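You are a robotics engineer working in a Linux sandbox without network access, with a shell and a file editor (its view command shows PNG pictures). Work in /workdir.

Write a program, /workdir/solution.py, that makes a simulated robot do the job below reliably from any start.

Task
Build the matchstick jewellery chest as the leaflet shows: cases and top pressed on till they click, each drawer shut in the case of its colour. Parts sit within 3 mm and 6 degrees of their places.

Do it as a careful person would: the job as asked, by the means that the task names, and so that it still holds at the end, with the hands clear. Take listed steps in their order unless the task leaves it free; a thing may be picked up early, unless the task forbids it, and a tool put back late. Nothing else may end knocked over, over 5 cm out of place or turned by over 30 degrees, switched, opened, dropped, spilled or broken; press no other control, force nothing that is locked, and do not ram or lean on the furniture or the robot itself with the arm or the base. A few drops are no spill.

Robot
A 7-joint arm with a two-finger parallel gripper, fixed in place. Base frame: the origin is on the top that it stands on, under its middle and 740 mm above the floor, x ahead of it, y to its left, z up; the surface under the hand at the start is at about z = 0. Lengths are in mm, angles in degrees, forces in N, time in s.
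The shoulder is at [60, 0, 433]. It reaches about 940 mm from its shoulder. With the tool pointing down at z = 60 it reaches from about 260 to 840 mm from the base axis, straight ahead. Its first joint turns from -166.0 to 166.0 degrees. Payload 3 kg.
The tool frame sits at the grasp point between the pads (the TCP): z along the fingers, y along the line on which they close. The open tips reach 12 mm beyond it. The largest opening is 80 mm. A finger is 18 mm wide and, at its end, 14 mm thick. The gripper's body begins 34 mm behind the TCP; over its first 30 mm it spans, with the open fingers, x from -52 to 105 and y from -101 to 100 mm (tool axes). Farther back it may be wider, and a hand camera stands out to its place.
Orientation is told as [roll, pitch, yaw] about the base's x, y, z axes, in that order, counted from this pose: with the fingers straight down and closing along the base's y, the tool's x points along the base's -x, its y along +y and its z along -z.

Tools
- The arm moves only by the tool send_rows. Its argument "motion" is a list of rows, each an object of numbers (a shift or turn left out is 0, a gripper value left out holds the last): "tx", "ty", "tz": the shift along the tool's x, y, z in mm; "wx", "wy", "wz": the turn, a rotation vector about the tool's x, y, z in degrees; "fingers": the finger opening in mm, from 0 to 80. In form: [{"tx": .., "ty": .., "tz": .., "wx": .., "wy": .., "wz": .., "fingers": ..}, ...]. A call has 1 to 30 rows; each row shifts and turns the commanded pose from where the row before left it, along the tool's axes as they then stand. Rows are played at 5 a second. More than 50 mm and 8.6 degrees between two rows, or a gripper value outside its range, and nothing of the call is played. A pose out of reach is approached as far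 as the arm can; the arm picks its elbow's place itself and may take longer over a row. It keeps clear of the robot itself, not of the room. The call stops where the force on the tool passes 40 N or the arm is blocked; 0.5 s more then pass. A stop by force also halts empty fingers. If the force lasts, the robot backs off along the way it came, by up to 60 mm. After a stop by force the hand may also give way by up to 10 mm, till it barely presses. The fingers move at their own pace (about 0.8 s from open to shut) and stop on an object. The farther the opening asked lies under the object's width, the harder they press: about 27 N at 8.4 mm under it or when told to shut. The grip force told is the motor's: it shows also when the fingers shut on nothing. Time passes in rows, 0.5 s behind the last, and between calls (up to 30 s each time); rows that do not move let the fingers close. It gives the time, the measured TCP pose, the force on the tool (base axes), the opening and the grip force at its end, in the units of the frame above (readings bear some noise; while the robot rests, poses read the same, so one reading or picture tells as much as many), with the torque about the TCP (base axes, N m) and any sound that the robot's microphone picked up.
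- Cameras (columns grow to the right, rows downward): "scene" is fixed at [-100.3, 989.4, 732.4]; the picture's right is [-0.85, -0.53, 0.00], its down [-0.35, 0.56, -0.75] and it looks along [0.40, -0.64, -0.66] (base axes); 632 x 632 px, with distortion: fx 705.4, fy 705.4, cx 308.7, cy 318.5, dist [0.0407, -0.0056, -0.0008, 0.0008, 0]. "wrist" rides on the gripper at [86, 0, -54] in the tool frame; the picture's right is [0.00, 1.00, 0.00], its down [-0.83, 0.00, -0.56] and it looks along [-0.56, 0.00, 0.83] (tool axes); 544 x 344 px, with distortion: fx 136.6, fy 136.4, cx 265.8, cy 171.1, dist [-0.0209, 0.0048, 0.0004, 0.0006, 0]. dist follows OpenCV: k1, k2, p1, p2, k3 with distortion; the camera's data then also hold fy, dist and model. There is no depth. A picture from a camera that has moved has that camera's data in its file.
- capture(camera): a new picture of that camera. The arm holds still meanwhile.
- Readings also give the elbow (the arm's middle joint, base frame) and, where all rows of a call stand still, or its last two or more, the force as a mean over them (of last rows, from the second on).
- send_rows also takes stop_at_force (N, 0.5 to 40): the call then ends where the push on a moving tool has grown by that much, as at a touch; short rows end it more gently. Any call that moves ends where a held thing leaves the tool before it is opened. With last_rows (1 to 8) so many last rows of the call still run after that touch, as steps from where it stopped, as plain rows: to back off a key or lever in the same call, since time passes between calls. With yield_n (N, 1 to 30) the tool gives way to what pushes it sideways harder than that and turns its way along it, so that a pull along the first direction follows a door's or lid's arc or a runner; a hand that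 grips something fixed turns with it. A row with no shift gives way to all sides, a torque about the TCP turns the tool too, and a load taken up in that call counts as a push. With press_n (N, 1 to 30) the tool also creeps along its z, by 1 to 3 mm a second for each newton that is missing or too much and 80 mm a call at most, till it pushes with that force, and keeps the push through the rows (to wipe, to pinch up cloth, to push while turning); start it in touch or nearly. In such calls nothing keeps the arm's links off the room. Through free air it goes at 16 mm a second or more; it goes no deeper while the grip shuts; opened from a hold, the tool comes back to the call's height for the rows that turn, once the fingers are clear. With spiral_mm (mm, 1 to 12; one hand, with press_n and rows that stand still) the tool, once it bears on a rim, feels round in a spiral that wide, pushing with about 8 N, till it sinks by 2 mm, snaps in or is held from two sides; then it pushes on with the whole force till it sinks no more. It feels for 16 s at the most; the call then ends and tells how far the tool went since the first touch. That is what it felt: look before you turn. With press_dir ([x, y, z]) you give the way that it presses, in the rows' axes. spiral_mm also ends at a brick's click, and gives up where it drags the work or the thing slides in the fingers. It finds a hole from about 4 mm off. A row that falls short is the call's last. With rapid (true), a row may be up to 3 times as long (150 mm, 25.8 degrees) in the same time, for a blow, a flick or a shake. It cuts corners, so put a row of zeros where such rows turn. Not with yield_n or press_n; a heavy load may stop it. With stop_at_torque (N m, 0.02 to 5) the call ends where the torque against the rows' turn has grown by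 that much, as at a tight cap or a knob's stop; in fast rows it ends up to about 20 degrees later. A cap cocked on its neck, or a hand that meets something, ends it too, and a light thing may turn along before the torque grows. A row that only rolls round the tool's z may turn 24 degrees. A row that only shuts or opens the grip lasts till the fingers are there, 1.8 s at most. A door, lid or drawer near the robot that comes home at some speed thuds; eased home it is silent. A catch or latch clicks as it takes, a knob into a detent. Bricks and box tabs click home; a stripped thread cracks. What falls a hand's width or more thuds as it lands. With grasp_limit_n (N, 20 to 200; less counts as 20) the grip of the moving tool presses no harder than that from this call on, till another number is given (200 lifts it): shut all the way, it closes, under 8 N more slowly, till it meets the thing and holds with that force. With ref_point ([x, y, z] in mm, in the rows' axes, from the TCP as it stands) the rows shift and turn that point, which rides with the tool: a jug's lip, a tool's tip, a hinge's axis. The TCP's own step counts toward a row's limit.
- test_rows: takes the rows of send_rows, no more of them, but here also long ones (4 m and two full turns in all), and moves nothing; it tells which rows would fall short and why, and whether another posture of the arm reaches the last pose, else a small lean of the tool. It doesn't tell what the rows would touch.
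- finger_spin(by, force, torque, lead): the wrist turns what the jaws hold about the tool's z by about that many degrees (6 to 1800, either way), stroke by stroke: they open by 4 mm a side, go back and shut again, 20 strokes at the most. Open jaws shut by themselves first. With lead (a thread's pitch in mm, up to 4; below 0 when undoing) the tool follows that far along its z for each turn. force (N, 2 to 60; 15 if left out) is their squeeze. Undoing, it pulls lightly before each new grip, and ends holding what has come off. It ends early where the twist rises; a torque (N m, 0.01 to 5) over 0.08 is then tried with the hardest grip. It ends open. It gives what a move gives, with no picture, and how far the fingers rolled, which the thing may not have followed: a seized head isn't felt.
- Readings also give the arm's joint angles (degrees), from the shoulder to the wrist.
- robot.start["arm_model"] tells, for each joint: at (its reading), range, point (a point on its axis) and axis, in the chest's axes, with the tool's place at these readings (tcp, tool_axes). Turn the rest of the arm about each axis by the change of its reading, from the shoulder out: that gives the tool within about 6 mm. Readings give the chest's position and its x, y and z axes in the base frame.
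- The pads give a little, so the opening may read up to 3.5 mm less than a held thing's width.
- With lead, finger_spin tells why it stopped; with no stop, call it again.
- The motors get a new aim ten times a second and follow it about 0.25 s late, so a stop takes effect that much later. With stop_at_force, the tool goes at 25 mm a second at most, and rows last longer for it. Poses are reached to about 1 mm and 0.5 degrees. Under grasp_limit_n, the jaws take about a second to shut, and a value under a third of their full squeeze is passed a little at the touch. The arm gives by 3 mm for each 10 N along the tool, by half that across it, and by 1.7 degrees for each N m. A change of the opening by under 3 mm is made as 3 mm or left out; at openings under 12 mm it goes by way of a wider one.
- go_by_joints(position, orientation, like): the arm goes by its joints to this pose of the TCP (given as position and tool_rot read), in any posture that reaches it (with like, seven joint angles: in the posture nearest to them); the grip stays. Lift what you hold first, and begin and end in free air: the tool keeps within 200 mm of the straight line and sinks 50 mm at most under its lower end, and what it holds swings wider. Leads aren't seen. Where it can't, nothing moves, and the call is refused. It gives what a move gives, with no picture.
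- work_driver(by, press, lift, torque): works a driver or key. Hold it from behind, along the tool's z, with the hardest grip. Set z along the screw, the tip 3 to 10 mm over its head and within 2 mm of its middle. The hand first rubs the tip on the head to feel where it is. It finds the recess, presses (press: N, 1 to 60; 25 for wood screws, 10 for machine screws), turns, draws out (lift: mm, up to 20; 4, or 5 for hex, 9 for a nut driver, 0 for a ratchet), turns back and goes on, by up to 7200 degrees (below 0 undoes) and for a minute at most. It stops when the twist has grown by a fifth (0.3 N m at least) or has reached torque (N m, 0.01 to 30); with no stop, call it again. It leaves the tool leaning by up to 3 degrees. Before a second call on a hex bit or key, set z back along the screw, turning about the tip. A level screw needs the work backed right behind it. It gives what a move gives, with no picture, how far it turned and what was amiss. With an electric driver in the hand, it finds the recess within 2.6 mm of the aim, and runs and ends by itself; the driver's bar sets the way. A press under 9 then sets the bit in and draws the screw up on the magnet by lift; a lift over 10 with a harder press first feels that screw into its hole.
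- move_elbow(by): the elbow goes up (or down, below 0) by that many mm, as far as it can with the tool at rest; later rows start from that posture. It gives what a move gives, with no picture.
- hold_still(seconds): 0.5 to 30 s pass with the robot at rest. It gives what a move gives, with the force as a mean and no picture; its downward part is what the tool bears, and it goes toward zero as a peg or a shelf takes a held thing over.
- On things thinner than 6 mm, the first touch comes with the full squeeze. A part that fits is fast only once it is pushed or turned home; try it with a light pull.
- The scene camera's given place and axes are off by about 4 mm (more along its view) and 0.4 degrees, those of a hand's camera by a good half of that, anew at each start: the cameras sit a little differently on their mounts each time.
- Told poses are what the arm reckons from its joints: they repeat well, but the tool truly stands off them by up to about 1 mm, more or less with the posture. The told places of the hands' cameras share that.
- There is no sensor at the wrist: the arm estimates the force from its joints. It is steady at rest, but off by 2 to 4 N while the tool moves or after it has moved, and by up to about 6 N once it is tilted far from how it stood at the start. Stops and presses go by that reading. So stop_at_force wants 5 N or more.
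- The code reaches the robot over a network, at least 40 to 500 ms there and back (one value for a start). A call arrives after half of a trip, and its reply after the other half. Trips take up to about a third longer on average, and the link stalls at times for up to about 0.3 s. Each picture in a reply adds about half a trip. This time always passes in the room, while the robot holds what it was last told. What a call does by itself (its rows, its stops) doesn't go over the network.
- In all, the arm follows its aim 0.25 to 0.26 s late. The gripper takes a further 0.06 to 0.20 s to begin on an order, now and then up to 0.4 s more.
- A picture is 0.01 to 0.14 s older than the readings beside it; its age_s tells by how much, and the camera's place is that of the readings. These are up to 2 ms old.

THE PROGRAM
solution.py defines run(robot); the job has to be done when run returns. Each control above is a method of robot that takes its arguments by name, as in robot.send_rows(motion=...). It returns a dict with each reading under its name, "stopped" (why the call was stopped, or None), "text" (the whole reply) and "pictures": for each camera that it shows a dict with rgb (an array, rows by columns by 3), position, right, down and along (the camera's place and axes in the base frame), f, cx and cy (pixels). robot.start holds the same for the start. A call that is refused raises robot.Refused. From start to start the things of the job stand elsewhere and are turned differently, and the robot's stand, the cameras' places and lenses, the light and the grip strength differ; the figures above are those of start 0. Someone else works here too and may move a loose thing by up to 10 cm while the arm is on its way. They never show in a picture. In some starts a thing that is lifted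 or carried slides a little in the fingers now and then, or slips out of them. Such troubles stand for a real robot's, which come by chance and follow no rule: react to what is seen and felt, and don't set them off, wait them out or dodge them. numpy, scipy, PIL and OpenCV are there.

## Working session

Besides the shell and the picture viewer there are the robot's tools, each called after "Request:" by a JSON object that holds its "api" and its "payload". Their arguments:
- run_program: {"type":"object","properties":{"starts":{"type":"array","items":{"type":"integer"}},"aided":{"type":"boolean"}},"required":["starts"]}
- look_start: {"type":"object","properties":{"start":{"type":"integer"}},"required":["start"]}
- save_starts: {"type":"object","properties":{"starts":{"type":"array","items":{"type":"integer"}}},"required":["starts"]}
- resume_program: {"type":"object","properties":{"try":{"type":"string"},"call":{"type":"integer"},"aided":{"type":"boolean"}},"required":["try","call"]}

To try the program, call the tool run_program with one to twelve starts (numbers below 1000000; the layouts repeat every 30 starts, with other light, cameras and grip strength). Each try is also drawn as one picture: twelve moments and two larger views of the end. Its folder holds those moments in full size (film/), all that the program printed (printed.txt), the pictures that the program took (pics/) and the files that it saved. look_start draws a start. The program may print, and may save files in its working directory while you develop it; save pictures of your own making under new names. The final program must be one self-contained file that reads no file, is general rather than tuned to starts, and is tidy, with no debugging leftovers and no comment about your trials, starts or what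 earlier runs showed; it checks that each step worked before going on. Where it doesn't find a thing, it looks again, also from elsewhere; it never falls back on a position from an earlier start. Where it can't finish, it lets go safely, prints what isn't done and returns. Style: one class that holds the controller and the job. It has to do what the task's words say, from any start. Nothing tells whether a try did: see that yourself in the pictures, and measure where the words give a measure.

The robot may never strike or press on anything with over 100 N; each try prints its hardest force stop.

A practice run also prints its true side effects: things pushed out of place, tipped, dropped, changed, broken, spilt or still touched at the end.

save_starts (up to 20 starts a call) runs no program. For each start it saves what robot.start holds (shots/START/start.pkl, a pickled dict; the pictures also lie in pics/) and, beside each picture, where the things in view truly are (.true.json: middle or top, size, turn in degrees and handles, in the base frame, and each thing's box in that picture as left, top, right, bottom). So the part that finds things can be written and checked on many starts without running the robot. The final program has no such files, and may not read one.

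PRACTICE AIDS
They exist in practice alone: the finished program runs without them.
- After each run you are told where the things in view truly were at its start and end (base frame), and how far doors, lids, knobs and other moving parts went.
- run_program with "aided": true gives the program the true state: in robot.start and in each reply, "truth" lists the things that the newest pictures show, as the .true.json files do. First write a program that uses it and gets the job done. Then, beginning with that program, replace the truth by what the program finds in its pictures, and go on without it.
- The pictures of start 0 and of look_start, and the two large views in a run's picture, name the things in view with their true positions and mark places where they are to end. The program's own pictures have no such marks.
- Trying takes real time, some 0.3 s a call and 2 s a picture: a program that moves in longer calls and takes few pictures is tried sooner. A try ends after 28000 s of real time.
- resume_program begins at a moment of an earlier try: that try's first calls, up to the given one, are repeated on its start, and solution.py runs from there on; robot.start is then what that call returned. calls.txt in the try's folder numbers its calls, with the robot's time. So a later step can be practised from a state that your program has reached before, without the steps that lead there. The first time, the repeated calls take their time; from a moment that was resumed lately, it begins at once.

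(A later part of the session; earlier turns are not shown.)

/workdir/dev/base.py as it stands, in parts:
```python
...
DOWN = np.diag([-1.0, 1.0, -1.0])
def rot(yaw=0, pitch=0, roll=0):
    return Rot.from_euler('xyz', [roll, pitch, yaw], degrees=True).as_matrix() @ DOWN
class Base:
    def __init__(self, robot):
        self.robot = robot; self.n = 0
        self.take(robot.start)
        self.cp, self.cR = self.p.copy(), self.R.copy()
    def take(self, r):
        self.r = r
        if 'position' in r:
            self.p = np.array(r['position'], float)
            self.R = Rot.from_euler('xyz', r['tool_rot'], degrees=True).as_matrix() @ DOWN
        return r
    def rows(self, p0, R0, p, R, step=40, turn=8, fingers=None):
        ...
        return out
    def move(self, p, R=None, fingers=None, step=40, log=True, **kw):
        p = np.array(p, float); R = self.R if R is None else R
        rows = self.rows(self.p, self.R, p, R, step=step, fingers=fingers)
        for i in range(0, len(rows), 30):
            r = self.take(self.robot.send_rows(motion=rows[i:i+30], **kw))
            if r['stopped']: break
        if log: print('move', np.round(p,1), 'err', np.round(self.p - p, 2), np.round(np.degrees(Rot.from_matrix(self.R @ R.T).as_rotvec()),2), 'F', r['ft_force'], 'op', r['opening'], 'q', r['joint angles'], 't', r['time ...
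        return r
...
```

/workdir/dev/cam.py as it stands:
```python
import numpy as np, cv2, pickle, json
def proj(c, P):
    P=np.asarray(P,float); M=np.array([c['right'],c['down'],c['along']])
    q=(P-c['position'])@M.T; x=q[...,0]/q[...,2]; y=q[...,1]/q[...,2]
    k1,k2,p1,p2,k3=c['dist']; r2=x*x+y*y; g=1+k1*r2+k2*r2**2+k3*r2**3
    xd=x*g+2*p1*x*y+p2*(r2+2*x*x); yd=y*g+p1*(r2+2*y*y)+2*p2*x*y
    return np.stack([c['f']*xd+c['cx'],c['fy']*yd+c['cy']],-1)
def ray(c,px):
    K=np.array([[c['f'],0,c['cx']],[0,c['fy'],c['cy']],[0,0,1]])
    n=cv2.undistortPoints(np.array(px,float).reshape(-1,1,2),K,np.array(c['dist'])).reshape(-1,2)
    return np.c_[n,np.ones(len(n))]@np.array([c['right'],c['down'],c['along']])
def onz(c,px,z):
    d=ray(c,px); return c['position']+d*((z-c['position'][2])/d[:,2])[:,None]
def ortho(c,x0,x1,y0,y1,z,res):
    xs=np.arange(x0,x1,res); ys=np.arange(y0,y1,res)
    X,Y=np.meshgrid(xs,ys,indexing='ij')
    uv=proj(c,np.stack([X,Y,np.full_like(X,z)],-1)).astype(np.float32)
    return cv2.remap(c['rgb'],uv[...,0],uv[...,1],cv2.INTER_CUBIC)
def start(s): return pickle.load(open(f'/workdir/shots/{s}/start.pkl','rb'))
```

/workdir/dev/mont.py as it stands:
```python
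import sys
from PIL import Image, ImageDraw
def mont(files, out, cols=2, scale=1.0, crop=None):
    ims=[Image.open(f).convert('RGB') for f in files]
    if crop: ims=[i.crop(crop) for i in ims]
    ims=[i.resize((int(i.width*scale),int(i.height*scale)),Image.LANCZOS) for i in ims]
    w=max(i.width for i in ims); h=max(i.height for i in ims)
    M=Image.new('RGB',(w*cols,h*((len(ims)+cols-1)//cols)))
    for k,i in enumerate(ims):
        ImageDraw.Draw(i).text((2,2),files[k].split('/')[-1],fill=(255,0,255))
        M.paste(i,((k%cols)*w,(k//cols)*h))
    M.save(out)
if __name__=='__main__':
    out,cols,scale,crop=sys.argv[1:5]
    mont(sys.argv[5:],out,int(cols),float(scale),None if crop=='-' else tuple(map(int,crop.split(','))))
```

```bash
cd /workdir; R=runs/005_start10; cut -c1-170 $R/printed.txt | sed -n '8,46p'; ls $R/pics | grep png | tr '\n' ' '; python3 -c "
import sys; sys.path.insert(0,'dev')
from cam import *
from base import *
from PIL import Image
import re
L=[l for l in open('$R/printed.txt')]
print(L[1],L[3])
c0=start(10)['pictures']['scene']
p = c0['position'] + 520 * c0['along'] + np.array([0,0,-20.])
y = c0['position'] - (p + [0,0,50]); y /= np.linalg.norm(y)
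z = np.array([0,0,-1.]); z -= y * (y @ z); z /= np.linalg.norm(z)
R = np.c_[np.cross(y, z), y, z]
R2 = R @ Rot.from_euler('z', -90, degrees=True).as_matrix()
ims=[]
for f,RR,ax in (('snap_000_scene_side.pkl',R,0),('snap_001_scene_front.pkl',R2,1)):
    c=pickle.load(open('$R/'+f,'rb'))['pictures']['scene']
    xs=np.arange(-130,130,1/3); zs=np.arange(-200,30,1/3)
    Z,X=np.meshgrid(zs,xs,indexing='ij')
    uv=proj(c,p+X[...,None]*RR[:,ax]+Z[...,None]*RR[:,2]).astype(np.float32)
    o=cv2.remap(c['rgb'],uv[...,0],uv[...,1],cv2.INTER_CUBIC)
    for v in range(-200,130,20):
        cv2.line(o,(0,(v+200)*3),(1000,(v+200)*3),(255,0,255),1); cv2.putText(o,'%d'%v,(0,(v+200)*3-2),0,0.4,(255,255,0))
        cv2.line(o,((v+130)*3,0),((v+130)*3,1000),(255,0,255),1); cv2.putText(o,'%d'%v,((v+130)*3,12),0,0.4,(255,255,0))
    ims.append(o)
Image.fromarray(np.hstack(ims)).save('tmp/a.png')
"
```

```text
move [187. 705.  48.] err [ 0.  -0.4 -0.2] [-0.1 -0.5  0.2] F [2.0, 0.1, -0.9] op 79.9 q [80.3, 63.8, -0.5, 76.7, 0.0, 39.5, 79.9] t 20.1 
grip 58.1 29.9 [1.9, 0.2, -0.9] [187.2, 704.6, 47.5]
move [237. 425.  72.] err [-0.3 -0.1 -0.3] [0.1 0.  0.1] F [1.4, -0.1, -1.9] op 58.1 q [67.4, 33.8, 0.1, 139.4, 0.3, 6.7, 67.1] t 27.3 
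  [-0.4  0.1 70.6] [0.9, 0.2, -1.6] [0.08, 0.11, -0.13]  []
  [-0.2  0.3 68.9] [0.9, -0.2, -1.5] [0.1, 0.15, -0.12]  []
  [ 0.2 -0.7 67.3] [1.2, 0.4, -1.8] [0.05, 0.13, -0.05]  []
  [ 0.  -0.4 65.8] [0.9, 0.9, -1.4] [-0.01, 0.12, -0.02]  []
  [ 0.  -0.4 64.2] [0.5, 0.7, -1.1] [-0.01, 0.08, -0.04]  []
  [ 0.1 -0.3 62.9] [0.4, 0.8, -0.6] [-0.01, 0.04, 0.01]  []
  [ 0.1 -0.1 62.7] [0.6, 1.1, 1.5] [-0.01, 0.04, -0.07]  []
  [ 0.   0.1 61.6] [-0.1, 0.3, 3.9] [-0.1, -0.02, -0.09]  []
  [ 0.   0.2 61.6] [-0.3, -0.6, 6.6] [-0.1, -0.02, -0.1]  []
  [ 0.1  0.2 61.5] [-1.0, -2.5, 11.7] [-0.13, 0.0, -0.11]  []
  [ 0.1  0.3 61.5] [-1.6, -3.2, 14.4] [-0.1, 0.0, -0.12]  []
  [ 0.1  0.3 61.5] [-2.2, -5.6, 20.4] [-0.19, 0.0, -0.12]  []
  [ 0.1  0.3 61.5] [-2.6, -6.0, 22.8] [-0.17, 0.01, -0.12]  []
  [ 0.1  0.3 61.4] [-3.4, -7.8, 28.0] [-0.19, -0.01, -0.13]  []
  [ 0.1  0.3 61.4] [-3.9, -9.8, 31.8] [-0.26, 0.0, -0.12]  []
[('red drawer case', [237.0, 425.0, 58.0], -90.0, [41.0, 75.0]), ('green drawer case', [317.0, 585.0, 44.0], -90.0, [27.0, 61.0]), ('blue drawer case', [187.0, 585.0, 44.
move [317. 585.  48.] err [ 0.3 -0.1 -0.2] [0.2 0.2 0.1] F [1.4, 1.8, -0.2] op 79.9 q [66.1, 52.8, 0.1, 99.9, 0.3, 27.2, 65.8] t 54.4 
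grip 58.1 30.0 [1.6, 1.1, -0.6] [316.8, 584.5, 47.5]
move [237. 425. 103.] err [-0.5  0.1  0.2] [0.1 0.2 0.2] F [1.0, 0.8, -4.1] op 58.1 q [66.9, 28.1, 0.4, 141.5, 0.2, 10.4, 67.0] t 61.0 
  [ -0.3   0.  102.1] [0.7, 0.8, -4.0] [-0.02, -0.02, -0.15]  []
  [ -0.4   0.4 100.4] [0.1, 0.7, -3.6] [-0.03, 0.03, -0.16]  []
  [-0.3  0.4 98.5] [0.0, 0.0, -3.5] [0.07, -0.07, -0.1]  []
  [-0.3  0.3 97.8] [-0.1, 0.1, -3.4] [0.04, -0.05, -0.03]  []
  [-0.1  0.4 96.2] [0.5, 0.9, -3.6] [-0.03, 0.11, -0.07]  []
  [-0.3  0.4 94.5] [-0.1, 0.7, -3.2] [0.06, -0.04, -0.07]  []
  [-0.2  0.7 93. ] [0.4, 0.5, -1.8] [0.07, 0.02, -0.15]  []
  [-0.1  0.7 92.8] [0.1, -0.3, 0.8] [0.06, 0.07, -0.18]  []
  [-0.1  0.4 91.7] [-0.8, -2.2, 3.8] [0.11, -0.04, -0.15]  []
  [-0.1  0.4 91.7] [-1.1, -2.5, 6.3] [0.09, -0.04, -0.15]  []
  [ 0.   0.4 91.7] [-1.8, -4.4, 11.7] [0.07, -0.01, -0.16]  []
  [ 0.   0.4 91.6] [-2.5, -5.1, 14.3] [0.03, -0.02, -0.17]  []
  [ 0.   0.5 91.6] [-3.1, -7.0, 19.7] [0.0, 0.0, -0.18]  []
  [ 0.   0.5 91.6] [-3.5, -8.0, 22.4] [-0.01, 0.0, -0.18]  []
  [ 0.   0.5 91.5] [-4.4, -9.8, 28.0] [-0.05, 0.0, -0.17]  []
  [ 0.   0.5 91.5] [-4.7, -10.7, 30.6] [-0.05, 0.01, -0.19]  []
[('red drawer case', [237.0, 425.0, 58.0], -90.0, [41.0, 75.0]), ('green drawer case', [237.0, 425.0, 88.0], -90.0, [71.0, 105.0]), ('blue drawer case', [187.0, 585.0, 44
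000_scene.png 000_wrist.png 003_scene.png 006_scene.png 010_wrist.png 012_wrist.png 018_wrist.png 025_wrist.png 048_wrist.png 053_wrist.png 061_wrist.png 085_wrist.png 091_wrist.png 098_wrist.png 122_wrist.png 128_wrist.png 135_wrist.png 158_wrist.png move [ 70.5 717.4 266.6] err [0.82 0.39 0.3 ] [ 0.36 -0.16  0.06] F [-0.9, 2.0, -0.4] op 79.9 q [73.2, 34.1, 16.5, 103.9, 5.4, 23.0, 54.7] t 3.2 
 move [ 70.5 717.4 266.6] err [ 0.22 -0.21 -0.1 ] [-0.07  0.27 -0.12] F [-0.4, 0.4, -1.3] op 79.9 q [56.4, 39.0, 34.3, 103.3, -18.5, 24.8, -19.4] t 7.2 
```

View /workdir/tmp/a.png

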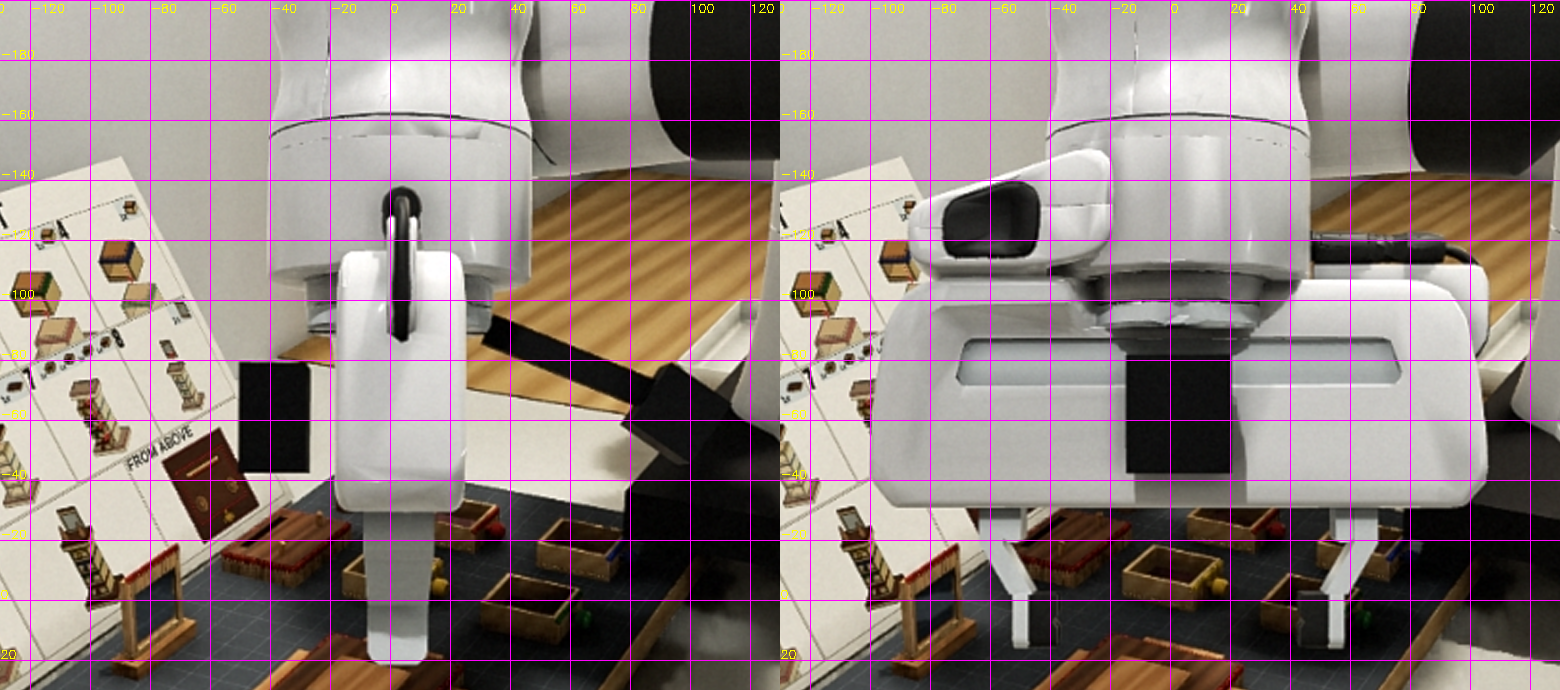

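```bash
cd /workdir; R=runs/005_start10; sed -n '28,40p' $R/calls.txt | cut -c1-200; P=$R/pics; python3 dev/mont.py tmp/a.png 3 1.15 - $P/0{10,12,18,25,61}_wrist.png $P/158_wrist.png; python3 -c "
import sys; sys.path.insert(0,'dev')
from cam import *
r=pickle.load(open('$R/snap_002_wrist_plate.pkl','rb')); print(r['truth'][0], [t['name'] for t in r['truth']])
"
```

```text
28 34.9 s send_rows
29 36.1 s send_rows
30 37.4 s send_rows
31 38.6 s send_rows
32 39.8 s send_rows
33 41.0 s send_rows
34 42.2 s send_rows
35 43.5 s send_rows
36 44.7 s send_rows
37 45.9 s send_rows
38 46.7 s send_rows
39 48.5 s send_rows
40 49.5 s send_rows
{'name': 'red little drawer', 'centre': [278.0, 180.0, 36.0], 'size': [46.0, 66.0, 19.0], 'yaw': -90.0, 'tilt': 0, 'foot_top_z': [27.0, 46.0]} ['red little drawer', 'green little drawer', 'blue little drawer', 'yellow little drawer', 'little mirror', 'ring cone', 'ring cone', 'red drawer case', 'green drawer case', 'blue drawer case', 'yellow drawer case', 'chest top', 'chest foot', 'drawer work board', 'jewellery chest leaflet']
```

View /workdir/tmp/a.png

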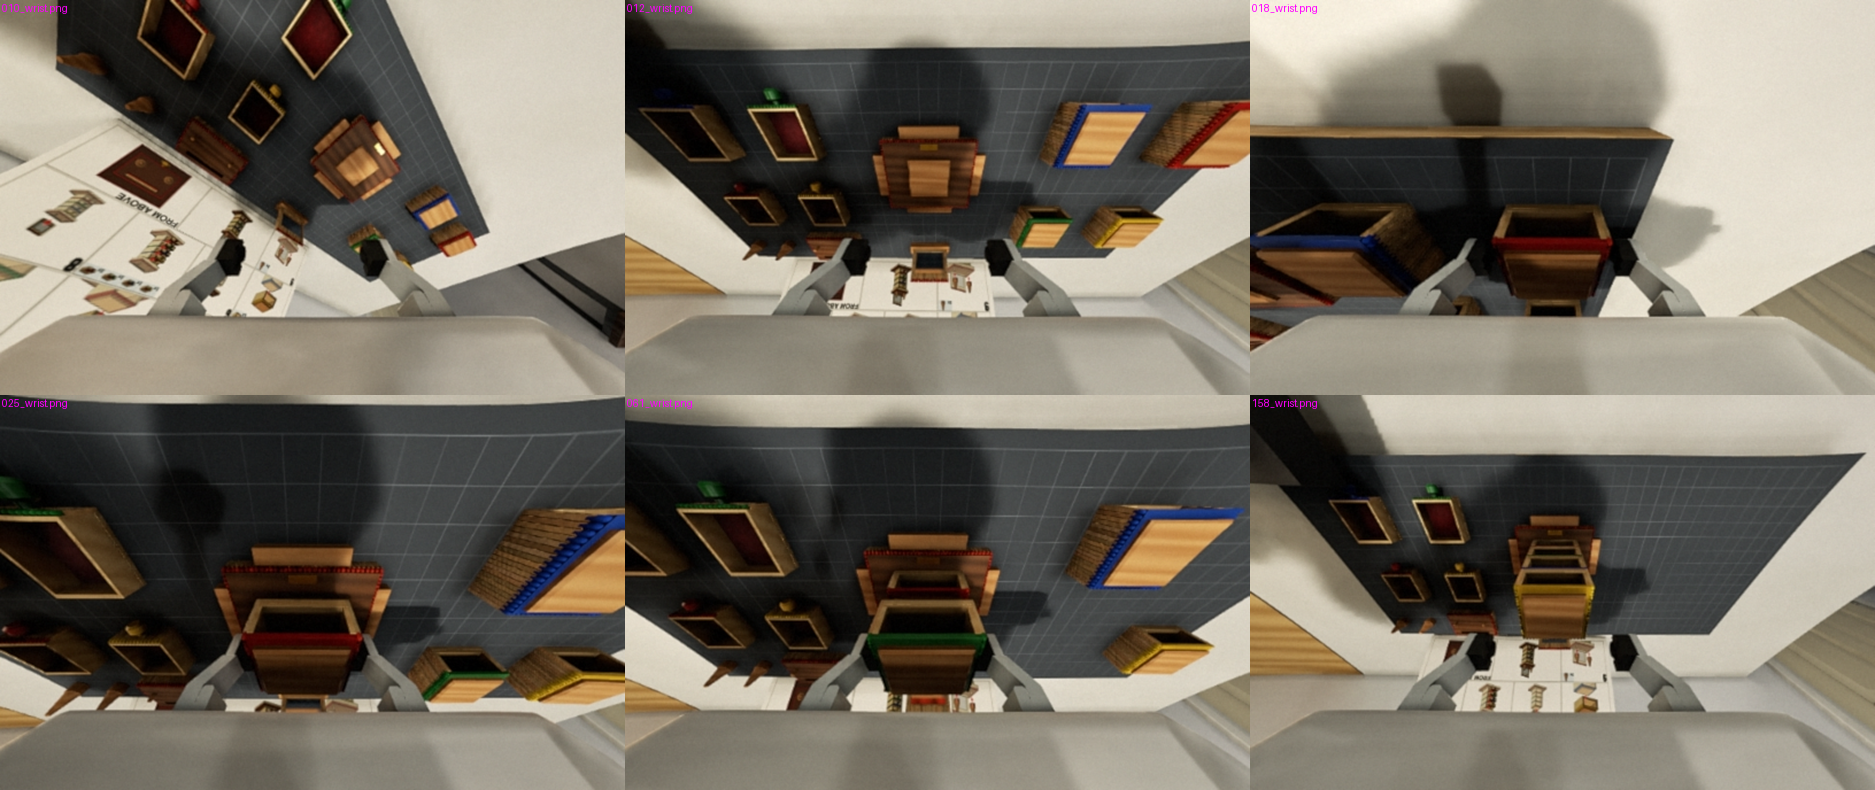

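```bash
cd /workdir; sed -n '18,24p' runs/005_start10/calls.txt; cat > dev/e3.py <<'EOF'
KNOWN = ('time_s','position','tool_rot','ft_force','torque','opening','gripper_force','joint angles','elbow','joints allow','chest')
def extra(r): return [l for l in r['text'].split('\n') if not l.startswith(KNOWN)]
def run(robot):
    b = Base(robot)
    F = np.array([237., 425, 0])
    def go(rows, **kw):
        r = b.take(robot.send_rows(motion=rows, **kw))
        print(np.round(b.p - F, 1), r['tool_rot'], r['ft_force'], r['stopped'] or '', extra(r))
        return r
    go([{}])
    for i in range(8): go([{'tz': 2}, {}, {}])
    print('pull')
    for i in range(7): go([{'tz': -2}, {}, {}])
    go([{'tz': 6}]); go([{'fingers': 80}]); go([{'tz': -40}]*2)
    cp, cR = b.p.copy(), b.R.copy()
    rng = np.random.default_rng(0)
    for i in range(10):
        p = F + [rng.uniform(0,100), rng.uniform(-50,200), rng.uniform(150,250)]; R = rot(yaw=rng.uniform(-30,30), pitch=rng.uniform(-10,10))
        r = b.take(robot.send_rows(motion=b.rows(cp, cR, p, R))); cp, cR = p, R
        e1 = np.round(b.p - p, 1); a1 = np.round(np.degrees(Rot.from_matrix(b.R @ R.T).as_rotvec()),1)
        r = b.take(robot.hold_still(seconds=1))
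        print('cum', e1, a1, np.round(b.p - p, 1), np.round(np.degrees(Rot.from_matrix(b.R @ R.T).as_rotvec()),1))
    for i in range(10):
        r = b.take(robot.send_rows(motion=[{'tx':0.2},{},{}])); print('fine', np.round(cR.T@(b.p - p), 2))
EOF
cat dev/base.py dev/e3.py > solution.py
```

```text
18 23.0 s send_rows
19 25.2 s send_rows
20 26.4 s send_rows
21 27.3 s send_rows
22 27.4 s capture
23 28.6 s send_rows
24 29.9 s send_rows
```

Request:
{"api": "resume_program", "payload": {"try": "runs/005_start10", "call": 21, "aided": true}}

```text
start 10: the program ran to its end; ended at 96 s after 49 calls; force stops 0; side effects: none; picture: runs/006_start10/film.png
truly, at the start (base frame, mm): red little drawer middle [278.0, 180.0, 36.0], turned -90.0 degrees; green little drawer middle [178.0, 280.0, 36.0], turned -90.0 degrees; blue little drawer middle [178.0, 180.0, 36.0], turned -90.0 degrees; yellow little drawer middle [278.0, 280.0, 36.0], turned -90.0 degrees; little mirror middle [379.0, 425.0, 60.0], turned -90.0 degrees; ring cone middle [375.0, 175.0, 45.0], turned -90.0 degrees; ring cone middle [375.0, 120.0, 45.0], turned -90.0 degrees; red drawer case middle [187.0, 705.0, 44.0], turned -90.0 degrees; green drawer case middle [317.0, 585.0, 44.0], turned -90.0 degrees; blue drawer case middle [187.0, 585.0, 44.0], turned -90.0 degrees; yellow drawer case middle [317.0, 705.0, 44.0], turned -90.0 degrees; chest top middle [375.0, 265.0, 40.0], turned -90.0 degrees; chest foot middle [237.0, 425.0, 36.0], turned -90.0 degrees; drawer work board middle [267.0, 425.0, 19.0], turned -90.0 degrees; jewellery chest leaflet middle [545.0, 338.0, 133.0], turned -91.0 degrees
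truly, at the end (base frame, mm): red little drawer middle [278.0, 180.0, 36.0], turned -90.0 degrees; green little drawer middle [178.0, 280.0, 36.0], turned -90.0 degrees; blue little drawer middle [178.0, 180.0, 36.0], turned -90.0 degrees; yellow little drawer middle [278.0, 280.0, 36.0], turned -90.0 degrees; little mirror middle [379.0, 425.0, 60.0], turned -90.0 degrees; ring cone middle [375.0, 175.0, 45.0], turned -90.0 degrees; ring cone middle [375.0, 120.0, 45.0], turned -90.0 degrees; red drawer case middle [237.0, 425.0, 58.0], turned -90.0 degrees; green drawer case middle [317.0, 585.0, 44.0], turned -90.0 degrees; blue drawer case middle [187.0, 585.0, 44.0], turned -90.0 degrees; yellow drawer case middle [317.0, 705.0, 44.0], turned -90.0 degrees; chest top middle [375.0, 265.0, 40.0], turned -90.0 degrees; chest foot middle [237.0, 425.0, 36.0], turned -90.0 degrees; drawer work board middle [267.0, 425.0, 19.0], turned -90.0 degrees; jewellery chest leaflet middle [545.0, 338.0, 133.0], turned -91.0 degrees
, -0.4, -2.0]  ['mean force: [1.74, -0.39, -1.98]']
[-0.4 -0.1 67.4] [0.2, 0.0, 0.1] [1.6, -0.4, -1.5]  ['mean force: [1.57, -0.48, -1.63]']
[-0.4  0.2 66.1] [0.2, 0.0, 0.1] [1.1, -0.4, -2.3]  ['mean force: [1.13, -0.33, -2.33]']
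[-0.3  0.2 63.8] [0.2, 0.0, 0.1] [0.4, -0.5, -2.5]  ['mean force: [0.47, -0.57, -2.17]']
[ 0.  -0.1 62.6] [0.1, 0.0, 0.1] [0.0, -0.1, 0.7]  ['mean force: [0.11, 0.12, 0.15]']
[ 0.3 -0.1 61.8] [-0.1, -0.2, 0.1] [-0.2, -0.9, 3.6]  ['mean force: [-0.19, -1.0, 3.43]', 'heard: snap']
[ 0.3  0.  61.8] [-0.1, -0.2, 0.1] [-1.0, -2.9, 9.2]  ['mean force: [-1.06, -2.77, 9.03]']
[ 0.3  0.1 61.7] [-0.1, -0.2, 0.0] [-2.3, -5.1, 15.0]  ['mean force: [-1.72, -4.74, 14.53]']
pull
[ 0.3  0.1 61.8] [-0.1, -0.2, 0.0] [-1.0, -2.7, 8.4]  ['mean force: [-0.88, -3.12, 9.34]']
[ 0.3  0.1 61.8] [-0.1, -0.2, 0.0] [-0.2, -0.8, 3.4]  ['mean force: [-0.15, -1.29, 3.71]']
[ 0.2  0.  61.8] [-0.1, -0.2, 0.0] [0.1, -0.4, -1.8]  ['mean force: [0.27, -0.21, -1.67]']
[ 0.1  0.2 63.3] [-0.1, -0.1, 0.0] [0.1, -0.6, -3.7]  ['mean force: [0.16, -0.64, -3.59]']
[ 0.1  0.1 65.1] [-0.1, -0.1, 0.0] [0.0, -0.3, -4.0]  ['mean force: [-0.03, -0.34, -3.84]']
[ 0.1  0.  67.2] [-0.1, -0.1, 0.0] [0.8, -0.2, -3.5]  ['mean force: [0.77, -0.17, -3.62]']
[-0.1 -0.2 69.2] [-0.1, -0.1, 0.0] [1.1, -0.4, -3.5]  ['mean force: [1.16, -0.29, -3.38]']
[ 0.2  0.2 63.7] [-0.1, -0.1, 0.0] [0.5, 0.2, -2.3]  []
[ 0.2  0.1 63.7] [-0.1, -0.1, 0.0] [0.5, 0.1, -1.5]  ['mean force: [0.5, 0.17, -1.71]']
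[-1.00e-01 -1.00e-01  1.44e+02] [0.0, -0.2, 0.0] [2.3, 2.0, -1.9]  []
cum [ 0.1 -0.  -0.5] [-0.4  0.4 -0.3] [ 0.2  0.2 -0.6] [-0.3  0.3 -0.2]
cum [ 0.7  0.3 -0.9] [-0.3  0.4  0. ] [ 0.5  0.2 -0.8] [-0.2  0.4 -0.2]
cum [ 0.3  0.4 -0.3] [-0.1  0.3 -0.4] [ 0.   0.4 -0.3] [-0.2  0.3 -0.3]
cum [ 1.1  0.8 -0.8] [-0.3  0.2 -0.2] [ 1.1  0.8 -0.8] [-0.3  0.2 -0.2]
cum [0.2 1.2 0.1] [-0.1  0.2 -0.1] [0.2 1.2 0.1] [-0.1  0.2 -0.1]
cum [ 1.5  0.6 -0.6] [-0.   0.2 -0.2] [ 1.4  0.5 -0.6] [-0.   0.2 -0.2]
cum [ 0.7 -0.5  0.1] [-0.   0.2 -0.1] [ 0.4 -0.2  0.1] [-0.3  0.2 -0.2]
cum [ 1.3  0.  -0.4] [-0.1  0.4 -0.2] [ 1.   0.3 -0.4] [-0.   0.3 -0.2]
cum [ 0.5  0.3 -0.5] [-0.   0.5 -0.4] [ 1.  -0.2 -0.6] [-0.   0.5 -0.3]
cum [ 0.6 -0.8 -0.5] [-0.   0.4 -0.3] [ 0.3 -0.6 -0.5] [-0.1  0.3 -0.1]
fine [-0.51 -0.33  0.46]
fine [-0.51 -0.33  0.46]
fine [-0.51 -0.33  0.46]
fine [0.16 0.67 0.64]
fine [0.17 0.67 0.54]
fine [0.17 0.67 0.54]
fine [0.17 0.67 0.54]
fine [0.17 0.67 0.54]
fine [ 0.98 -0.24  0.43]
fine [ 0.96 -0.24  0.53]
```

```bash
cd /workdir; python3 - <<'EOF'
s=open('dev/base.py').read()
s=s.replace("class Base:","""LOG = open('log.txt', 'w')
def print(*a):
    LOG.write(' '.join(str(x) for x in a) + '\\n'); LOG.flush()
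np.set_printoptions(suppress=True, precision=2, linewidth=200)
KNOWN = ('time_s','position','tool_rot','ft_force','torque','opening','gripper_force','joint angles','elbow','joints allow','chest','mean force')
def extra(r): return [l for l in r['text'].split('\\n') if not l.startswith(KNOWN)]
class Base:""")
s=s[:s.index("    def move(")]+'''    def move(self, p, R=None, fingers=None, step=40, log=False, still=0, **kw):
        p = np.array(p, float); R = self.cR if R is None else R
        rows = self.rows(self.cp, self.cR, p, R, step=step, fingers=fingers) + [{}] * still
        for i in range(0, len(rows), 30):
            r = self.take(self.robot.send_rows(motion=rows[i:i+30], **kw))
            if r['stopped']: break
        self.cp, self.cR = (p, R) if not (r['stopped'] or 'press_n' in kw or 'yield_n' in kw) else (self.p.copy(), self.R.copy())
        if log or r['stopped'] or extra(r): print('move', p, 'err', self.p - p, np.degrees(Rot.from_matrix(self.R @ R.T).as_rotvec()), 'F', r['ft_force'], 'op', r['opening'], 'q', np.round(r['joint angles']), 't', r['time_s'], r['stopped'] or '', extra(r))
        return r
    def grip(self, w, **kw):
        r = self.take(self.robot.send_rows(motion=[{'fingers': w}], **kw))
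        print('grip', w, r['opening'], r['gripper_force'], r['ft_force'], r['position'], extra(r)); return r
    def joints(self, p, R, like=None):
        e = Rot.from_matrix(R @ DOWN).as_euler('xyz', degrees=True)
        kw = {} if like is None else {'like': [float(x) for x in like]}
        r = self.take(self.robot.go_by_joints(position=[float(x) for x in p], orientation=[float(x) for x in e], **kw))
        self.cp, self.cR = np.array(p, float), R
        print('joints', p, self.p - p, np.round(r['joint angles']), r['stopped'] or '', extra(r)); return r
    def truth(self, key):
        print([(t['name'], t['centre'], t['yaw'], t['tilt'], t['foot_top_z']) for t in self.r['truth'] if key in t['name']])
    def snap(self, cam='wrist', tag=''):
        st = self.r
        r = self.take(self.robot.capture(camera=cam))
        pickle.dump(dict(r, tag=tag, p=self.p, R=self.R, opening=st.get('opening')), open('snap_%03d_%s_%s.pkl' % (self.n, cam, tag), 'wb')); self.n += 1
        return r
'''
open('dev/base.py','w').write(s)
EOF
cat > dev/e4.py <<'EOF'
def run(robot):
    b = Base(robot)
    F = np.array([237., 425, 0])
    for du, dv, a in [(1,0,0),(2,0,0),(3,0,0),(-1,0,0),(-2,0,0),(-3,0,0),(0,1,0),(0,2,0),(0,3,0),(0,-1,0),(0,-2,0),(0,-3,0),(0,0,2),(0,0,4),(0,0,-2),(0,0,-4)]:
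        b.move(F + [du, dv, 72], rot(a), still=1); p0 = b.p - F
        b.move(F + [du, dv, 63.5], step=2, still=2)
        print((du,dv,a), p0, b.p - F, b.r['tool_rot'], b.r['ft_force'])
        b.move(F + [du, dv, 72])
    b.snap(); b.truth('foot')
    b.move(F + [3, -2.5, 72], rot(1))
    b.move(F + [3, -2.5, 67], rot(1))
    r = b.take(robot.send_rows(motion=[{}]*5, press_n=15, spiral_mm=6))
    print(r['text'], r['stopped'], b.p - F)
    for i in range(2):
        r = b.take(robot.send_rows(motion=[{}]*2)); print(b.p - F, r['ft_force'], extra(r))
    r = b.take(robot.send_rows(motion=[{'tz':-2},{},{}])); print(b.p - F, r['ft_force'], extra(r))
    b.grip(80)
    r = b.take(robot.send_rows(motion=[{'tz':-40},{},{}])); print(b.p - F, r['ft_force'], extra(r))
    b.snap(); b.truth('foot'); b.truth('red drawer c')
EOF
cat dev/base.py dev/e4.py > solution.py
```

```text
(no output)
```

Request:
{"api": "resume_program", "payload": {"try": "runs/005_start10", "call": 21, "aided": true}}

```text
start 10: the program ran to its end; ended at 102 s after 58 calls; force stops 0; side effects: none; picture: runs/007_start10/film.png
truly, at the start (base frame, mm): red little drawer middle [278.0, 180.0, 36.0], turned -90.0 degrees; green little drawer middle [178.0, 280.0, 36.0], turned -90.0 degrees; blue little drawer middle [178.0, 180.0, 36.0], turned -90.0 degrees; yellow little drawer middle [278.0, 280.0, 36.0], turned -90.0 degrees; little mirror middle [379.0, 425.0, 60.0], turned -90.0 degrees; ring cone middle [375.0, 175.0, 45.0], turned -90.0 degrees; ring cone middle [375.0, 120.0, 45.0], turned -90.0 degrees; red drawer case middle [187.0, 705.0, 44.0], turned -90.0 degrees; green drawer case middle [317.0, 585.0, 44.0], turned -90.0 degrees; blue drawer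 case middle [187.0, 585.0, 44.0], turned -90.0 degrees; yellow drawer case middle [317.0, 705.0, 44.0], turned -90.0 degrees; chest top middle [375.0, 265.0, 40.0], turned -90.0 degrees; chest foot middle [237.0, 425.0, 36.0], turned -90.0 degrees; drawer work board middle [267.0, 425.0, 19.0], turned -90.0 degrees; jewellery chest leaflet middle [545.0, 338.0, 133.0], turned -91.0 degrees
truly, at the end (base frame, mm): red little drawer middle [278.0, 180.0, 36.0], turned -90.0 degrees; green little drawer middle [178.0, 280.0, 36.0], turned -90.0 degrees; blue little drawer middle [178.0, 180.0, 36.0], turned -90.0 degrees; yellow little drawer middle [278.0, 280.0, 36.0], turned -90.0 degrees; little mirror middle [379.0, 425.0, 60.0], turned -90.0 degrees; ring cone middle [375.0, 175.0, 45.0], turned -90.0 degrees; ring cone middle [375.0, 120.0, 45.0], turned -90.0 degrees; red drawer case middle [237.0, 425.0, 58.0], turned -90.0 degrees; green drawer case middle [317.0, 585.0, 44.0], turned -90.0 degrees; blue drawer case middle [187.0, 585.0, 44.0], turned -90.0 degrees; yellow drawer case middle [317.0, 705.0, 44.0], turned -90.0 degrees; chest top middle [375.0, 265.0, 40.0], turned -90.0 degrees; chest foot middle [237.0, 425.0, 36.0], turned -90.0 degrees; drawer work board middle [267.0, 425.0, 19.0], turned -90.0 degrees; jewellery chest leaflet middle [545.0, 338.0, 133.0], turned -91.0 degrees
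```

```bash
cd /workdir; cat $(ls -d runs/* | tail -1)/log.txt
```

```text
(1, 0, 0) [ 1.6  0.5 72.8] [ 1.2 -0.1 64.4] [-0.1, 0.0, -0.3] [-1.6, 1.4, 0.9]
(2, 0, 0) [ 2.1  0.2 71.8] [ 2.7  0.1 65.3] [-0.2, 0.1, -0.3] [0.1, 0.4, 3.9]
(3, 0, 0) [ 3.4  0.2 72.6] [ 3.3  0.5 65.3] [-0.2, 0.0, -0.3] [1.1, -1.3, 3.9]
(-1, 0, 0) [-0.9 -0.3 72.1] [-0.6  0.2 63.5] [-0.2, -0.1, -0.3] [1.3, -0.1, -0.3]
(-2, 0, 0) [-1.3 -0.5 71.8] [-0.7  0.2 64.1] [-0.3, -0.2, -0.3] [2.1, 1.2, 0.1]
(-3, 0, 0) [-1.7 -0.5 71.7] [-2.5  0.7 65.7] [-0.2, -0.3, -0.4] [-0.9, -0.8, 4.7]
(0, 1, 0) [ 0.7  1.5 72.3] [ 0.5  0.6 64.2] [-0.4, 0.0, -0.3] [0.0, -1.2, 0.1]
(0, 2, 0) [ 0.5  1.5 71.9] [ 0.5  1.5 64.8] [-0.4, -0.1, -0.4] [1.7, -0.1, 3.3]
(0, 3, 0) [ 0.7  2.7 71.7] [ 0.7  3.1 65.5] [-0.4, -0.3, -0.4] [-0.8, -0.6, 2.6]
(0, -1, 0) [ 1.1 -0.9 72.3] [ 0.6 -0.6 64.3] [-0.1, -0.1, -0.3] [-0.2, -0.4, -0.5]
(0, -2, 0) [ 0.6 -1.7 72.1] [ 0.4 -1.1 64.2] [0.0, -0.2, -0.2] [-0.7, 3.5, 0.8]
(0, -3, 0) [ 1.  -3.  72.1] [ 0.7 -2.7 65.3] [0.0, -0.3, -0.5] [-0.6, 0.1, 3.2]
(0, 0, 2) [ 0.8  0.3 71.9] [ 0.5  0.1 64.3] [-0.4, -0.2, 1.5] [-1.5, -0.2, 0.2]
(0, 0, 4) [ 0.3  0.2 72.2] [ 0.5  0.  65.1] [-0.4, -0.1, 3.7] [-1.0, 1.0, 1.5]
(0, 0, -2) [ 0.2 -0.3 71.8] [ 0.2  0.4 64.5] [-0.2, 0.0, -2.1] [-0.5, 0.9, 1.5]
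(0, 0, -4) [ 0.1 -0.2 72.8] [ 0.5  0.3 65.2] [-0.3, 0.1, -4.1] [1.2, 0.2, 0.0]
[('chest foot', [237.0, 425.0, 36.0], -90.0, 0, [27.0, 45.0])]
time_s: 96.7
position: [237.0, 424.6, 61.3]
tool_rot: [0.1, -0.3, -0.1]
ft_force: [1.8, -1.3, -0.2]
mean force: [0.68, -1.76, 6.28]
torque: [0.09, 0.14, -0.14]
opening: 58.1
gripper_force: 30.0
joint angles: [68.5, 35.6, -0.7, 138.7, 1.7, 5.6, 66.3]
elbow: [153.0, 232.9, 642.0]
joints allow a turn about the tool's z of: [100.0, -330.0]
the tool went since the first touch: [-3.4, 2.0, -4.1]
chest position: [0.1, -0.1, 433.0]
chest axes: [[1.0, 0.0, 0.0], [0.0, 1.0, 0.0], [0.0, 0.0, 1.0]]
heard: snap
stopped in row 5: it sank and bears again, or is held from two sides; the commanded pose is now the measured one stopped in row 5: it sank and bears again, or is held from two sides; the commanded pose is now the measured one [ 0.  -0.4 61.3]
[ 0.  -0.4 61.3] [1.7, -1.2, -1.6] []
[ 0.  -0.4 61.3] [1.8, -1.2, -1.5] []
[ 0.1 -0.3 63.2] [1.6, -0.2, -2.9] []
grip 80 79.9 0.0 [1.6, -0.1, -1.9] [237.1, 424.8, 63.2] []
[  0.4  -0.5 103.3] [0.0, 1.7, -0.5] []
[('chest foot', [237.0, 425.0, 36.0], -90.0, 0, [27.0, 45.0])]
[('red drawer case', [237.0, 425.0, 58.0], -90.0, 0, [41.0, 75.0])]
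```

```bash
cd /workdir; cat > dev/e5.py <<'EOF'
def run(robot):
    b = Base(robot)
    F = np.array([475., -187, 0]); A = -90
    U = Rot.from_euler('z', A, degrees=True).as_matrix()
    def at(u, v, z): return F + U @ np.array([u, v, z])
    def view(u, v, z, yaw, back, tag, pitch=0):
        R = rot(A + yaw, pitch)
        d = Rot.from_euler('z', A + yaw, degrees=True).apply([1, 0, 0])
        b.move(at(u, v, z) + d * back, R, still=1); b.snap(tag=tag)
    b.move(at(0, 0, 200), rot(-45))
    b.move(at(0, 0, 200), rot(A), log=True); b.snap(tag='over')
    for y in (-20, 25, 70, 115, 160, 205): view(0, 0, 120, y, 0, 'foot'); print(b.r['joint angles'])
    for y in (180, 90, 0): view(0, 0, 85, y, 35, 'foot')
    b.move(at(0, 160, 130), rot(A))
    for y in (0, 90, 180): view(-50, 160, 90, y, 45, 'case')
    view(-50, 160, 85, 0, -20, 'case')
    view(-50, 160, 60, 0, -55, 'case', -20)
    b.move(at(-90, 160, 130), rot(A))
    b.move(at(41, -145, 130), rot(A))
    for y in (0, 90, 170): view(41, -145, 75, y, 50, 'drawer')
    view(41, -145, 70, 0, 0, 'drawer')
    view(138, -160, 75, 0, 35, 'top')
    view(138, -160, 85, 0, -10, 'top')
    b.move(at(138, -160, 110), rot(A))
    view(138, -160, 110, 90, 60, 'top')
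    view(138, -160, 110, 90, 20, 'top')
    view(138, -160, 110, 45, 20, 'top')
    view(138, -250, 85, 0, 20, 'cone')
    view(138, -250, 85, 45, 20, 'cone')
    view(138, -250, 60, 0, -30, 'cone')
    b.move(at(100, -250, 130), rot(A))
    b.move(at(100, 0, 130), rot(A))
    view(142, 0, 115, 0, 0, 'mirror')
    view(142, 0, 115, 60, 20, 'mirror')
    view(142, 0, 115, 0, -30, 'mirror')
    view(142, 0, 75, 0, -45, 'mirror')
    b.move(at(80, 0, 150), rot(A))
    b.move(at(150, 0, 190), rot(A, -20)); b.snap(tag='leaflet')
    b.move(at(190, 30, 260), rot(A, -10)); b.snap(tag='leaflet')
EOF
cat dev/base.py dev/e5.py > solution.py
```

```text
(no output)
```

Request:
{"api": "run_program", "payload": {"starts": [9], "aided": true}}

```text
start 9: the program crashed; ended at 5 s after 5 calls; force stops 0; side effects: none; picture: runs/008_start9/film.png
truly, at the start (base frame, mm): red little drawer middle [230.0, -228.0, 36.0], turned 180.0 degrees; green little drawer middle [330.0, -128.0, 36.0], turned 180.0 degrees; blue little drawer middle [230.0, -128.0, 36.0], turned 180.0 degrees; yellow little drawer middle [330.0, -228.0, 36.0], turned 180.0 degrees; little mirror middle [475.0, -329.0, 60.0], turned 180.0 degrees; ring cone middle [225.0, -325.0, 45.0], turned 180.0 degrees; ring cone middle [170.0, -325.0, 45.0], turned 180.0 degrees; red drawer case middle [755.0, -137.0, 44.0], turned 180.0 degrees; green drawer case middle [635.0, -267.0, 44.0], turned 180.0 degrees; blue drawer case middle [635.0, -137.0, 44.0], turned 180.0 degrees; yellow drawer case middle [755.0, -267.0, 44.0], turned 180.0 degrees; chest top middle [315.0, -325.0, 40.0], turned 180.0 degrees; chest foot middle [475.0, -187.0, 36.0], turned 180.0 degrees; drawer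 work board middle [475.0, -217.0, 19.0], turned 180.0 degrees; jewellery chest leaflet middle [515.0, -497.0, 133.0], turned -180.0 degrees
truly, at the end (base frame, mm): red little drawer middle [230.0, -228.0, 36.0], turned 180.0 degrees; green little drawer middle [330.0, -128.0, 36.0], turned 180.0 degrees; blue little drawer middle [230.0, -128.0, 36.0], turned 180.0 degrees; yellow little drawer middle [330.0, -228.0, 36.0], turned 180.0 degrees; little mirror middle [475.0, -329.0, 60.0], turned 180.0 degrees; red drawer case middle [755.0, -137.0, 44.0], turned 180.0 degrees; green drawer case middle [635.0, -267.0, 44.0], turned 180.0 degrees; blue drawer case middle [635.0, -137.0, 44.0], turned 180.0 degrees; yellow drawer case middle [755.0, -267.0, 44.0], turned 180.0 degrees; chest top middle [315.0, -325.0, 40.0], turned 180.0 degrees; chest foot middle [475.0, -187.0, 36.0], turned 180.0 degrees; drawer work board middle [475.0, -217.0, 19.0], turned 180.0 degrees; jewellery chest leaflet middle [515.0, -497.0, 133.0], turned -180.0 degrees
Traceback (most recent call last):
  File "solution.py", line 69, in run
    for y in (-20, 25, 70, 115, 160, 205): view(0, 0, 120, y, 0, 'foot'); print(b.r['joint angles'])
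                                                                                ~~~^^^^^^^^^^^^^^^^
KeyError: 'joint angles'
```

```bash
cd /workdir; R=$(ls -d runs/* | tail -1); cat $R/log.txt; ls $R | tr '\n' ' '
```

```text
move [ 475. -187.  200.] err [-0.1  0.3 -0.5] [-0.  -0.2 -0.2] F [1.5, 1.4, -0.4] op 80.0 q [-26.  11.   2. 146.  -1.  23.  66.] t 3.7  []
calls.txt film film.png log.txt pics printed.txt snap_000_wrist_over.pkl snap_001_wrist_foot.pkl solution.py 
```

```bash
cd /workdir; python3 - <<'EOF'
s=open('dev/base.py').read()
s=s.replace("""        self.r = r
        if 'position' in r:""","""        self.r = dict(getattr(self, 'r', {}), **r)
        if 'position' in r:""")
open('dev/base.py','w').write(s)
EOF
cat dev/base.py dev/e5.py > solution.py
```

```text
(no output)
```

Request:
{"api": "run_program", "payload": {"starts": [9], "aided": true}}

```text
start 9: the program ran to its end; ended at 93 s after 74 calls; force stops 0; side effects: none; picture: runs/009_start9/film.png
truly, at the start (base frame, mm): red little drawer middle [230.0, -228.0, 36.0], turned 180.0 degrees; green little drawer middle [330.0, -128.0, 36.0], turned 180.0 degrees; blue little drawer middle [230.0, -128.0, 36.0], turned 180.0 degrees; yellow little drawer middle [330.0, -228.0, 36.0], turned 180.0 degrees; little mirror middle [475.0, -329.0, 60.0], turned 180.0 degrees; ring cone middle [225.0, -325.0, 45.0], turned 180.0 degrees; ring cone middle [170.0, -325.0, 45.0], turned 180.0 degrees; red drawer case middle [755.0, -137.0, 44.0], turned 180.0 degrees; green drawer case middle [635.0, -267.0, 44.0], turned 180.0 degrees; blue drawer case middle [635.0, -137.0, 44.0], turned 180.0 degrees; yellow drawer case middle [755.0, -267.0, 44.0], turned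 180.0 degrees; chest top middle [315.0, -325.0, 40.0], turned 180.0 degrees; chest foot middle [475.0, -187.0, 36.0], turned 180.0 degrees; drawer work board middle [475.0, -217.0, 19.0], turned 180.0 degrees; jewellery chest leaflet middle [515.0, -497.0, 133.0], turned -180.0 degrees
truly, at the end (base frame, mm): red little drawer middle [230.0, -228.0, 36.0], turned 180.0 degrees; green little drawer middle [330.0, -128.0, 36.0], turned 180.0 degrees; blue little drawer middle [230.0, -128.0, 36.0], turned 180.0 degrees; yellow little drawer middle [330.0, -228.0, 36.0], turned 180.0 degrees; little mirror middle [475.0, -329.0, 60.0], turned 180.0 degrees; ring cone middle [225.0, -325.0, 45.0], turned 180.0 degrees; ring cone middle [170.0, -325.0, 45.0], turned 180.0 degrees; red drawer case middle [755.0, -137.0, 44.0], turned 180.0 degrees; green drawer case middle [635.0, -267.0, 44.0], turned 180.0 degrees; blue drawer case middle [635.0, -137.0, 44.0], turned 180.0 degrees; yellow drawer case middle [755.0, -267.0, 44.0], turned 180.0 degrees; chest top middle [315.0, -325.0, 40.0], turned 180.0 degrees; jewellery chest leaflet middle [515.0, -497.0, 133.0], turned -180.0 degrees; drawer work board middle [475.0, -217.0, 19.0], turned 180.0 degrees; chest foot middle [475.0, -187.0, 36.0], turned 180.0 degrees
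```

```bash
cd /workdir; R=$(ls -d runs/* | tail -1); cat $R/log.txt; ls $R | tr '\n' ' '
```

```text
move [ 475. -187.  200.] err [-0.1  0.3 -0.5] [-0.  -0.2 -0.2] F [1.5, 1.4, -0.4] op 80.0 q [-26.  11.   2. 146.  -1.  23.  66.] t 3.7  []
[-22.0, 24.7, -1.7, 143.3, 2.9, 12.1, 83.8]
[-32.7, 25.0, 6.0, 143.1, -13.1, 12.2, 50.8]
[-42.5, 25.9, 13.5, 142.3, -25.6, 13.7, 14.6]
[-53.3, 27.8, 22.3, 140.9, -37.9, 16.7, -21.5]
[-62.7, 30.5, 30.3, 139.6, -48.8, 19.7, -59.0]
[-69.9, 33.2, 36.6, 138.8, -56.2, 23.1, -99.0]
calls.txt film film.png log.txt pics printed.txt snap_000_wrist_over.pkl snap_001_wrist_foot.pkl snap_002_wrist_foot.pkl snap_003_wrist_foot.pkl snap_004_wrist_foot.pkl snap_005_wrist_foot.pkl snap_006_wrist_foot.pkl snap_007_wrist_foot.pkl snap_008_wrist_foot.pkl snap_009_wrist_foot.pkl snap_010_wrist_case.pkl snap_011_wrist_case.pkl snap_012_wrist_case.pkl snap_013_wrist_case.pkl snap_014_wrist_case.pkl snap_015_wrist_drawer.pkl snap_016_wrist_drawer.pkl snap_017_wrist_drawer.pkl snap_018_wrist_drawer.pkl snap_019_wrist_top.pkl snap_020_wrist_top.pkl snap_021_wrist_top.pkl snap_022_wrist_top.pkl snap_023_wrist_top.pkl snap_024_wrist_cone.pkl snap_025_wrist_cone.pkl snap_026_wrist_cone.pkl snap_027_wrist_mirror.pkl snap_028_wrist_mirror.pkl snap_029_wrist_mirror.pkl snap_030_wrist_mirror.pkl snap_031_wrist_leaflet.pkl snap_032_wrist_leaflet.pkl solution.py 
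```

```bash
cd /workdir; cat > dev/rect.py <<'EOF'
import sys; sys.path.insert(0,'/workdir/dev')
from cam import *
import glob
from PIL import Image
from scipy.spatial.transform import Rotation as Rot
def snap(run,k): return pickle.load(open(glob.glob(f'/workdir/runs/{run:03d}_*/snap_{k:03d}_*')[0],'rb'))
def plane(c,o,a,b,ra,rb,S=6,gain=1.5,grid=10):
    xs=np.arange(ra[0],ra[1],1/S); ys=np.arange(rb[0],rb[1],1/S)
    Y,X=np.meshgrid(ys,xs,indexing='ij')
    uv=proj(c,o+X[...,None]*a+Y[...,None]*b).astype(np.float32)
    im=cv2.remap(c['rgb'],uv[...,0],uv[...,1],cv2.INTER_CUBIC)
    im=np.clip(255*(im/255.*gain)**0.75,0,255).astype(np.uint8)
    ov=im.copy()
    for v in range(-200,200,grid):
        if rb[0]<=v<rb[1]: y=int((v-rb[0])*S); cv2.line(ov,(0,y),(3000,y),(255,0,255),1); cv2.putText(im,'%d'%v,(0,y-2),0,0.4,(255,255,0)); cv2.putText(ov,'%d'%v,(0,y-2),0,0.4,(255,255,0))
        if ra[0]<=v<ra[1]: x=int((v-ra[0])*S); cv2.line(ov,(x,0),(x,3000),(255,0,255),1); cv2.putText(im,'%d'%v,(x,12),0,0.4,(255,255,0)); cv2.putText(ov,'%d'%v,(x,12),0,0.4,(255,255,0))
    return (0.6*im+0.4*ov).astype(np.uint8)
def save(ims,cols,f):
    h=max(i.shape[0] for i in ims); w=max(i.shape[1] for i in ims)
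    M=np.zeros((h*((len(ims)+cols-1)//cols),w*cols,3),np.uint8)
    for k,i in enumerate(ims): M[(k//cols)*h:(k//cols)*h+i.shape[0],(k%cols)*w:(k%cols)*w+i.shape[1]]=i
    Image.fromarray(M).save(f)
EOF
python3 -c "
import sys; sys.path.insert(0,'dev')
from rect import *
F=np.array([475.,-187,0]); U=Rot.from_euler('z',-90,degrees=True).as_matrix(); u,v,z=U.T
W=lambda k: snap(9,k)['pictures']['wrist']
at=lambda a,b,c: F+U@[a,b,c]
ims=[plane(W(9),at(0,0,41),v,u,(-55,55),(-50,50),5),
plane(W(10),at(-50,160,61),v,u,(-40,40),(-38,38),7),
plane(W(14),at(-79,160,27),v,-z,(-40,40),(-45,10),7,2.5),
plane(W(15),at(41,-145,46),v,u,(-40,40),(-38,38),7),
plane(W(19),at(138,-160,41),v,u,(-46,46),(-38,38),6),
plane(W(21),at(138,-160,41),v,u,(-46,46),(-38,38),6),
plane(W(18),at(21,-145,27),v,-z,(-40,40),(-45,10),7,2),
plane(W(26),at(138,-250,27),v,-z,(-25,25),(-45,10),10,2),
plane(W(30),at(139,0,27),v,-z,(-40,40),(-70,5),7,2),
]
save(ims,3,'tmp/a.png')
"
```

```text
(no output)
```

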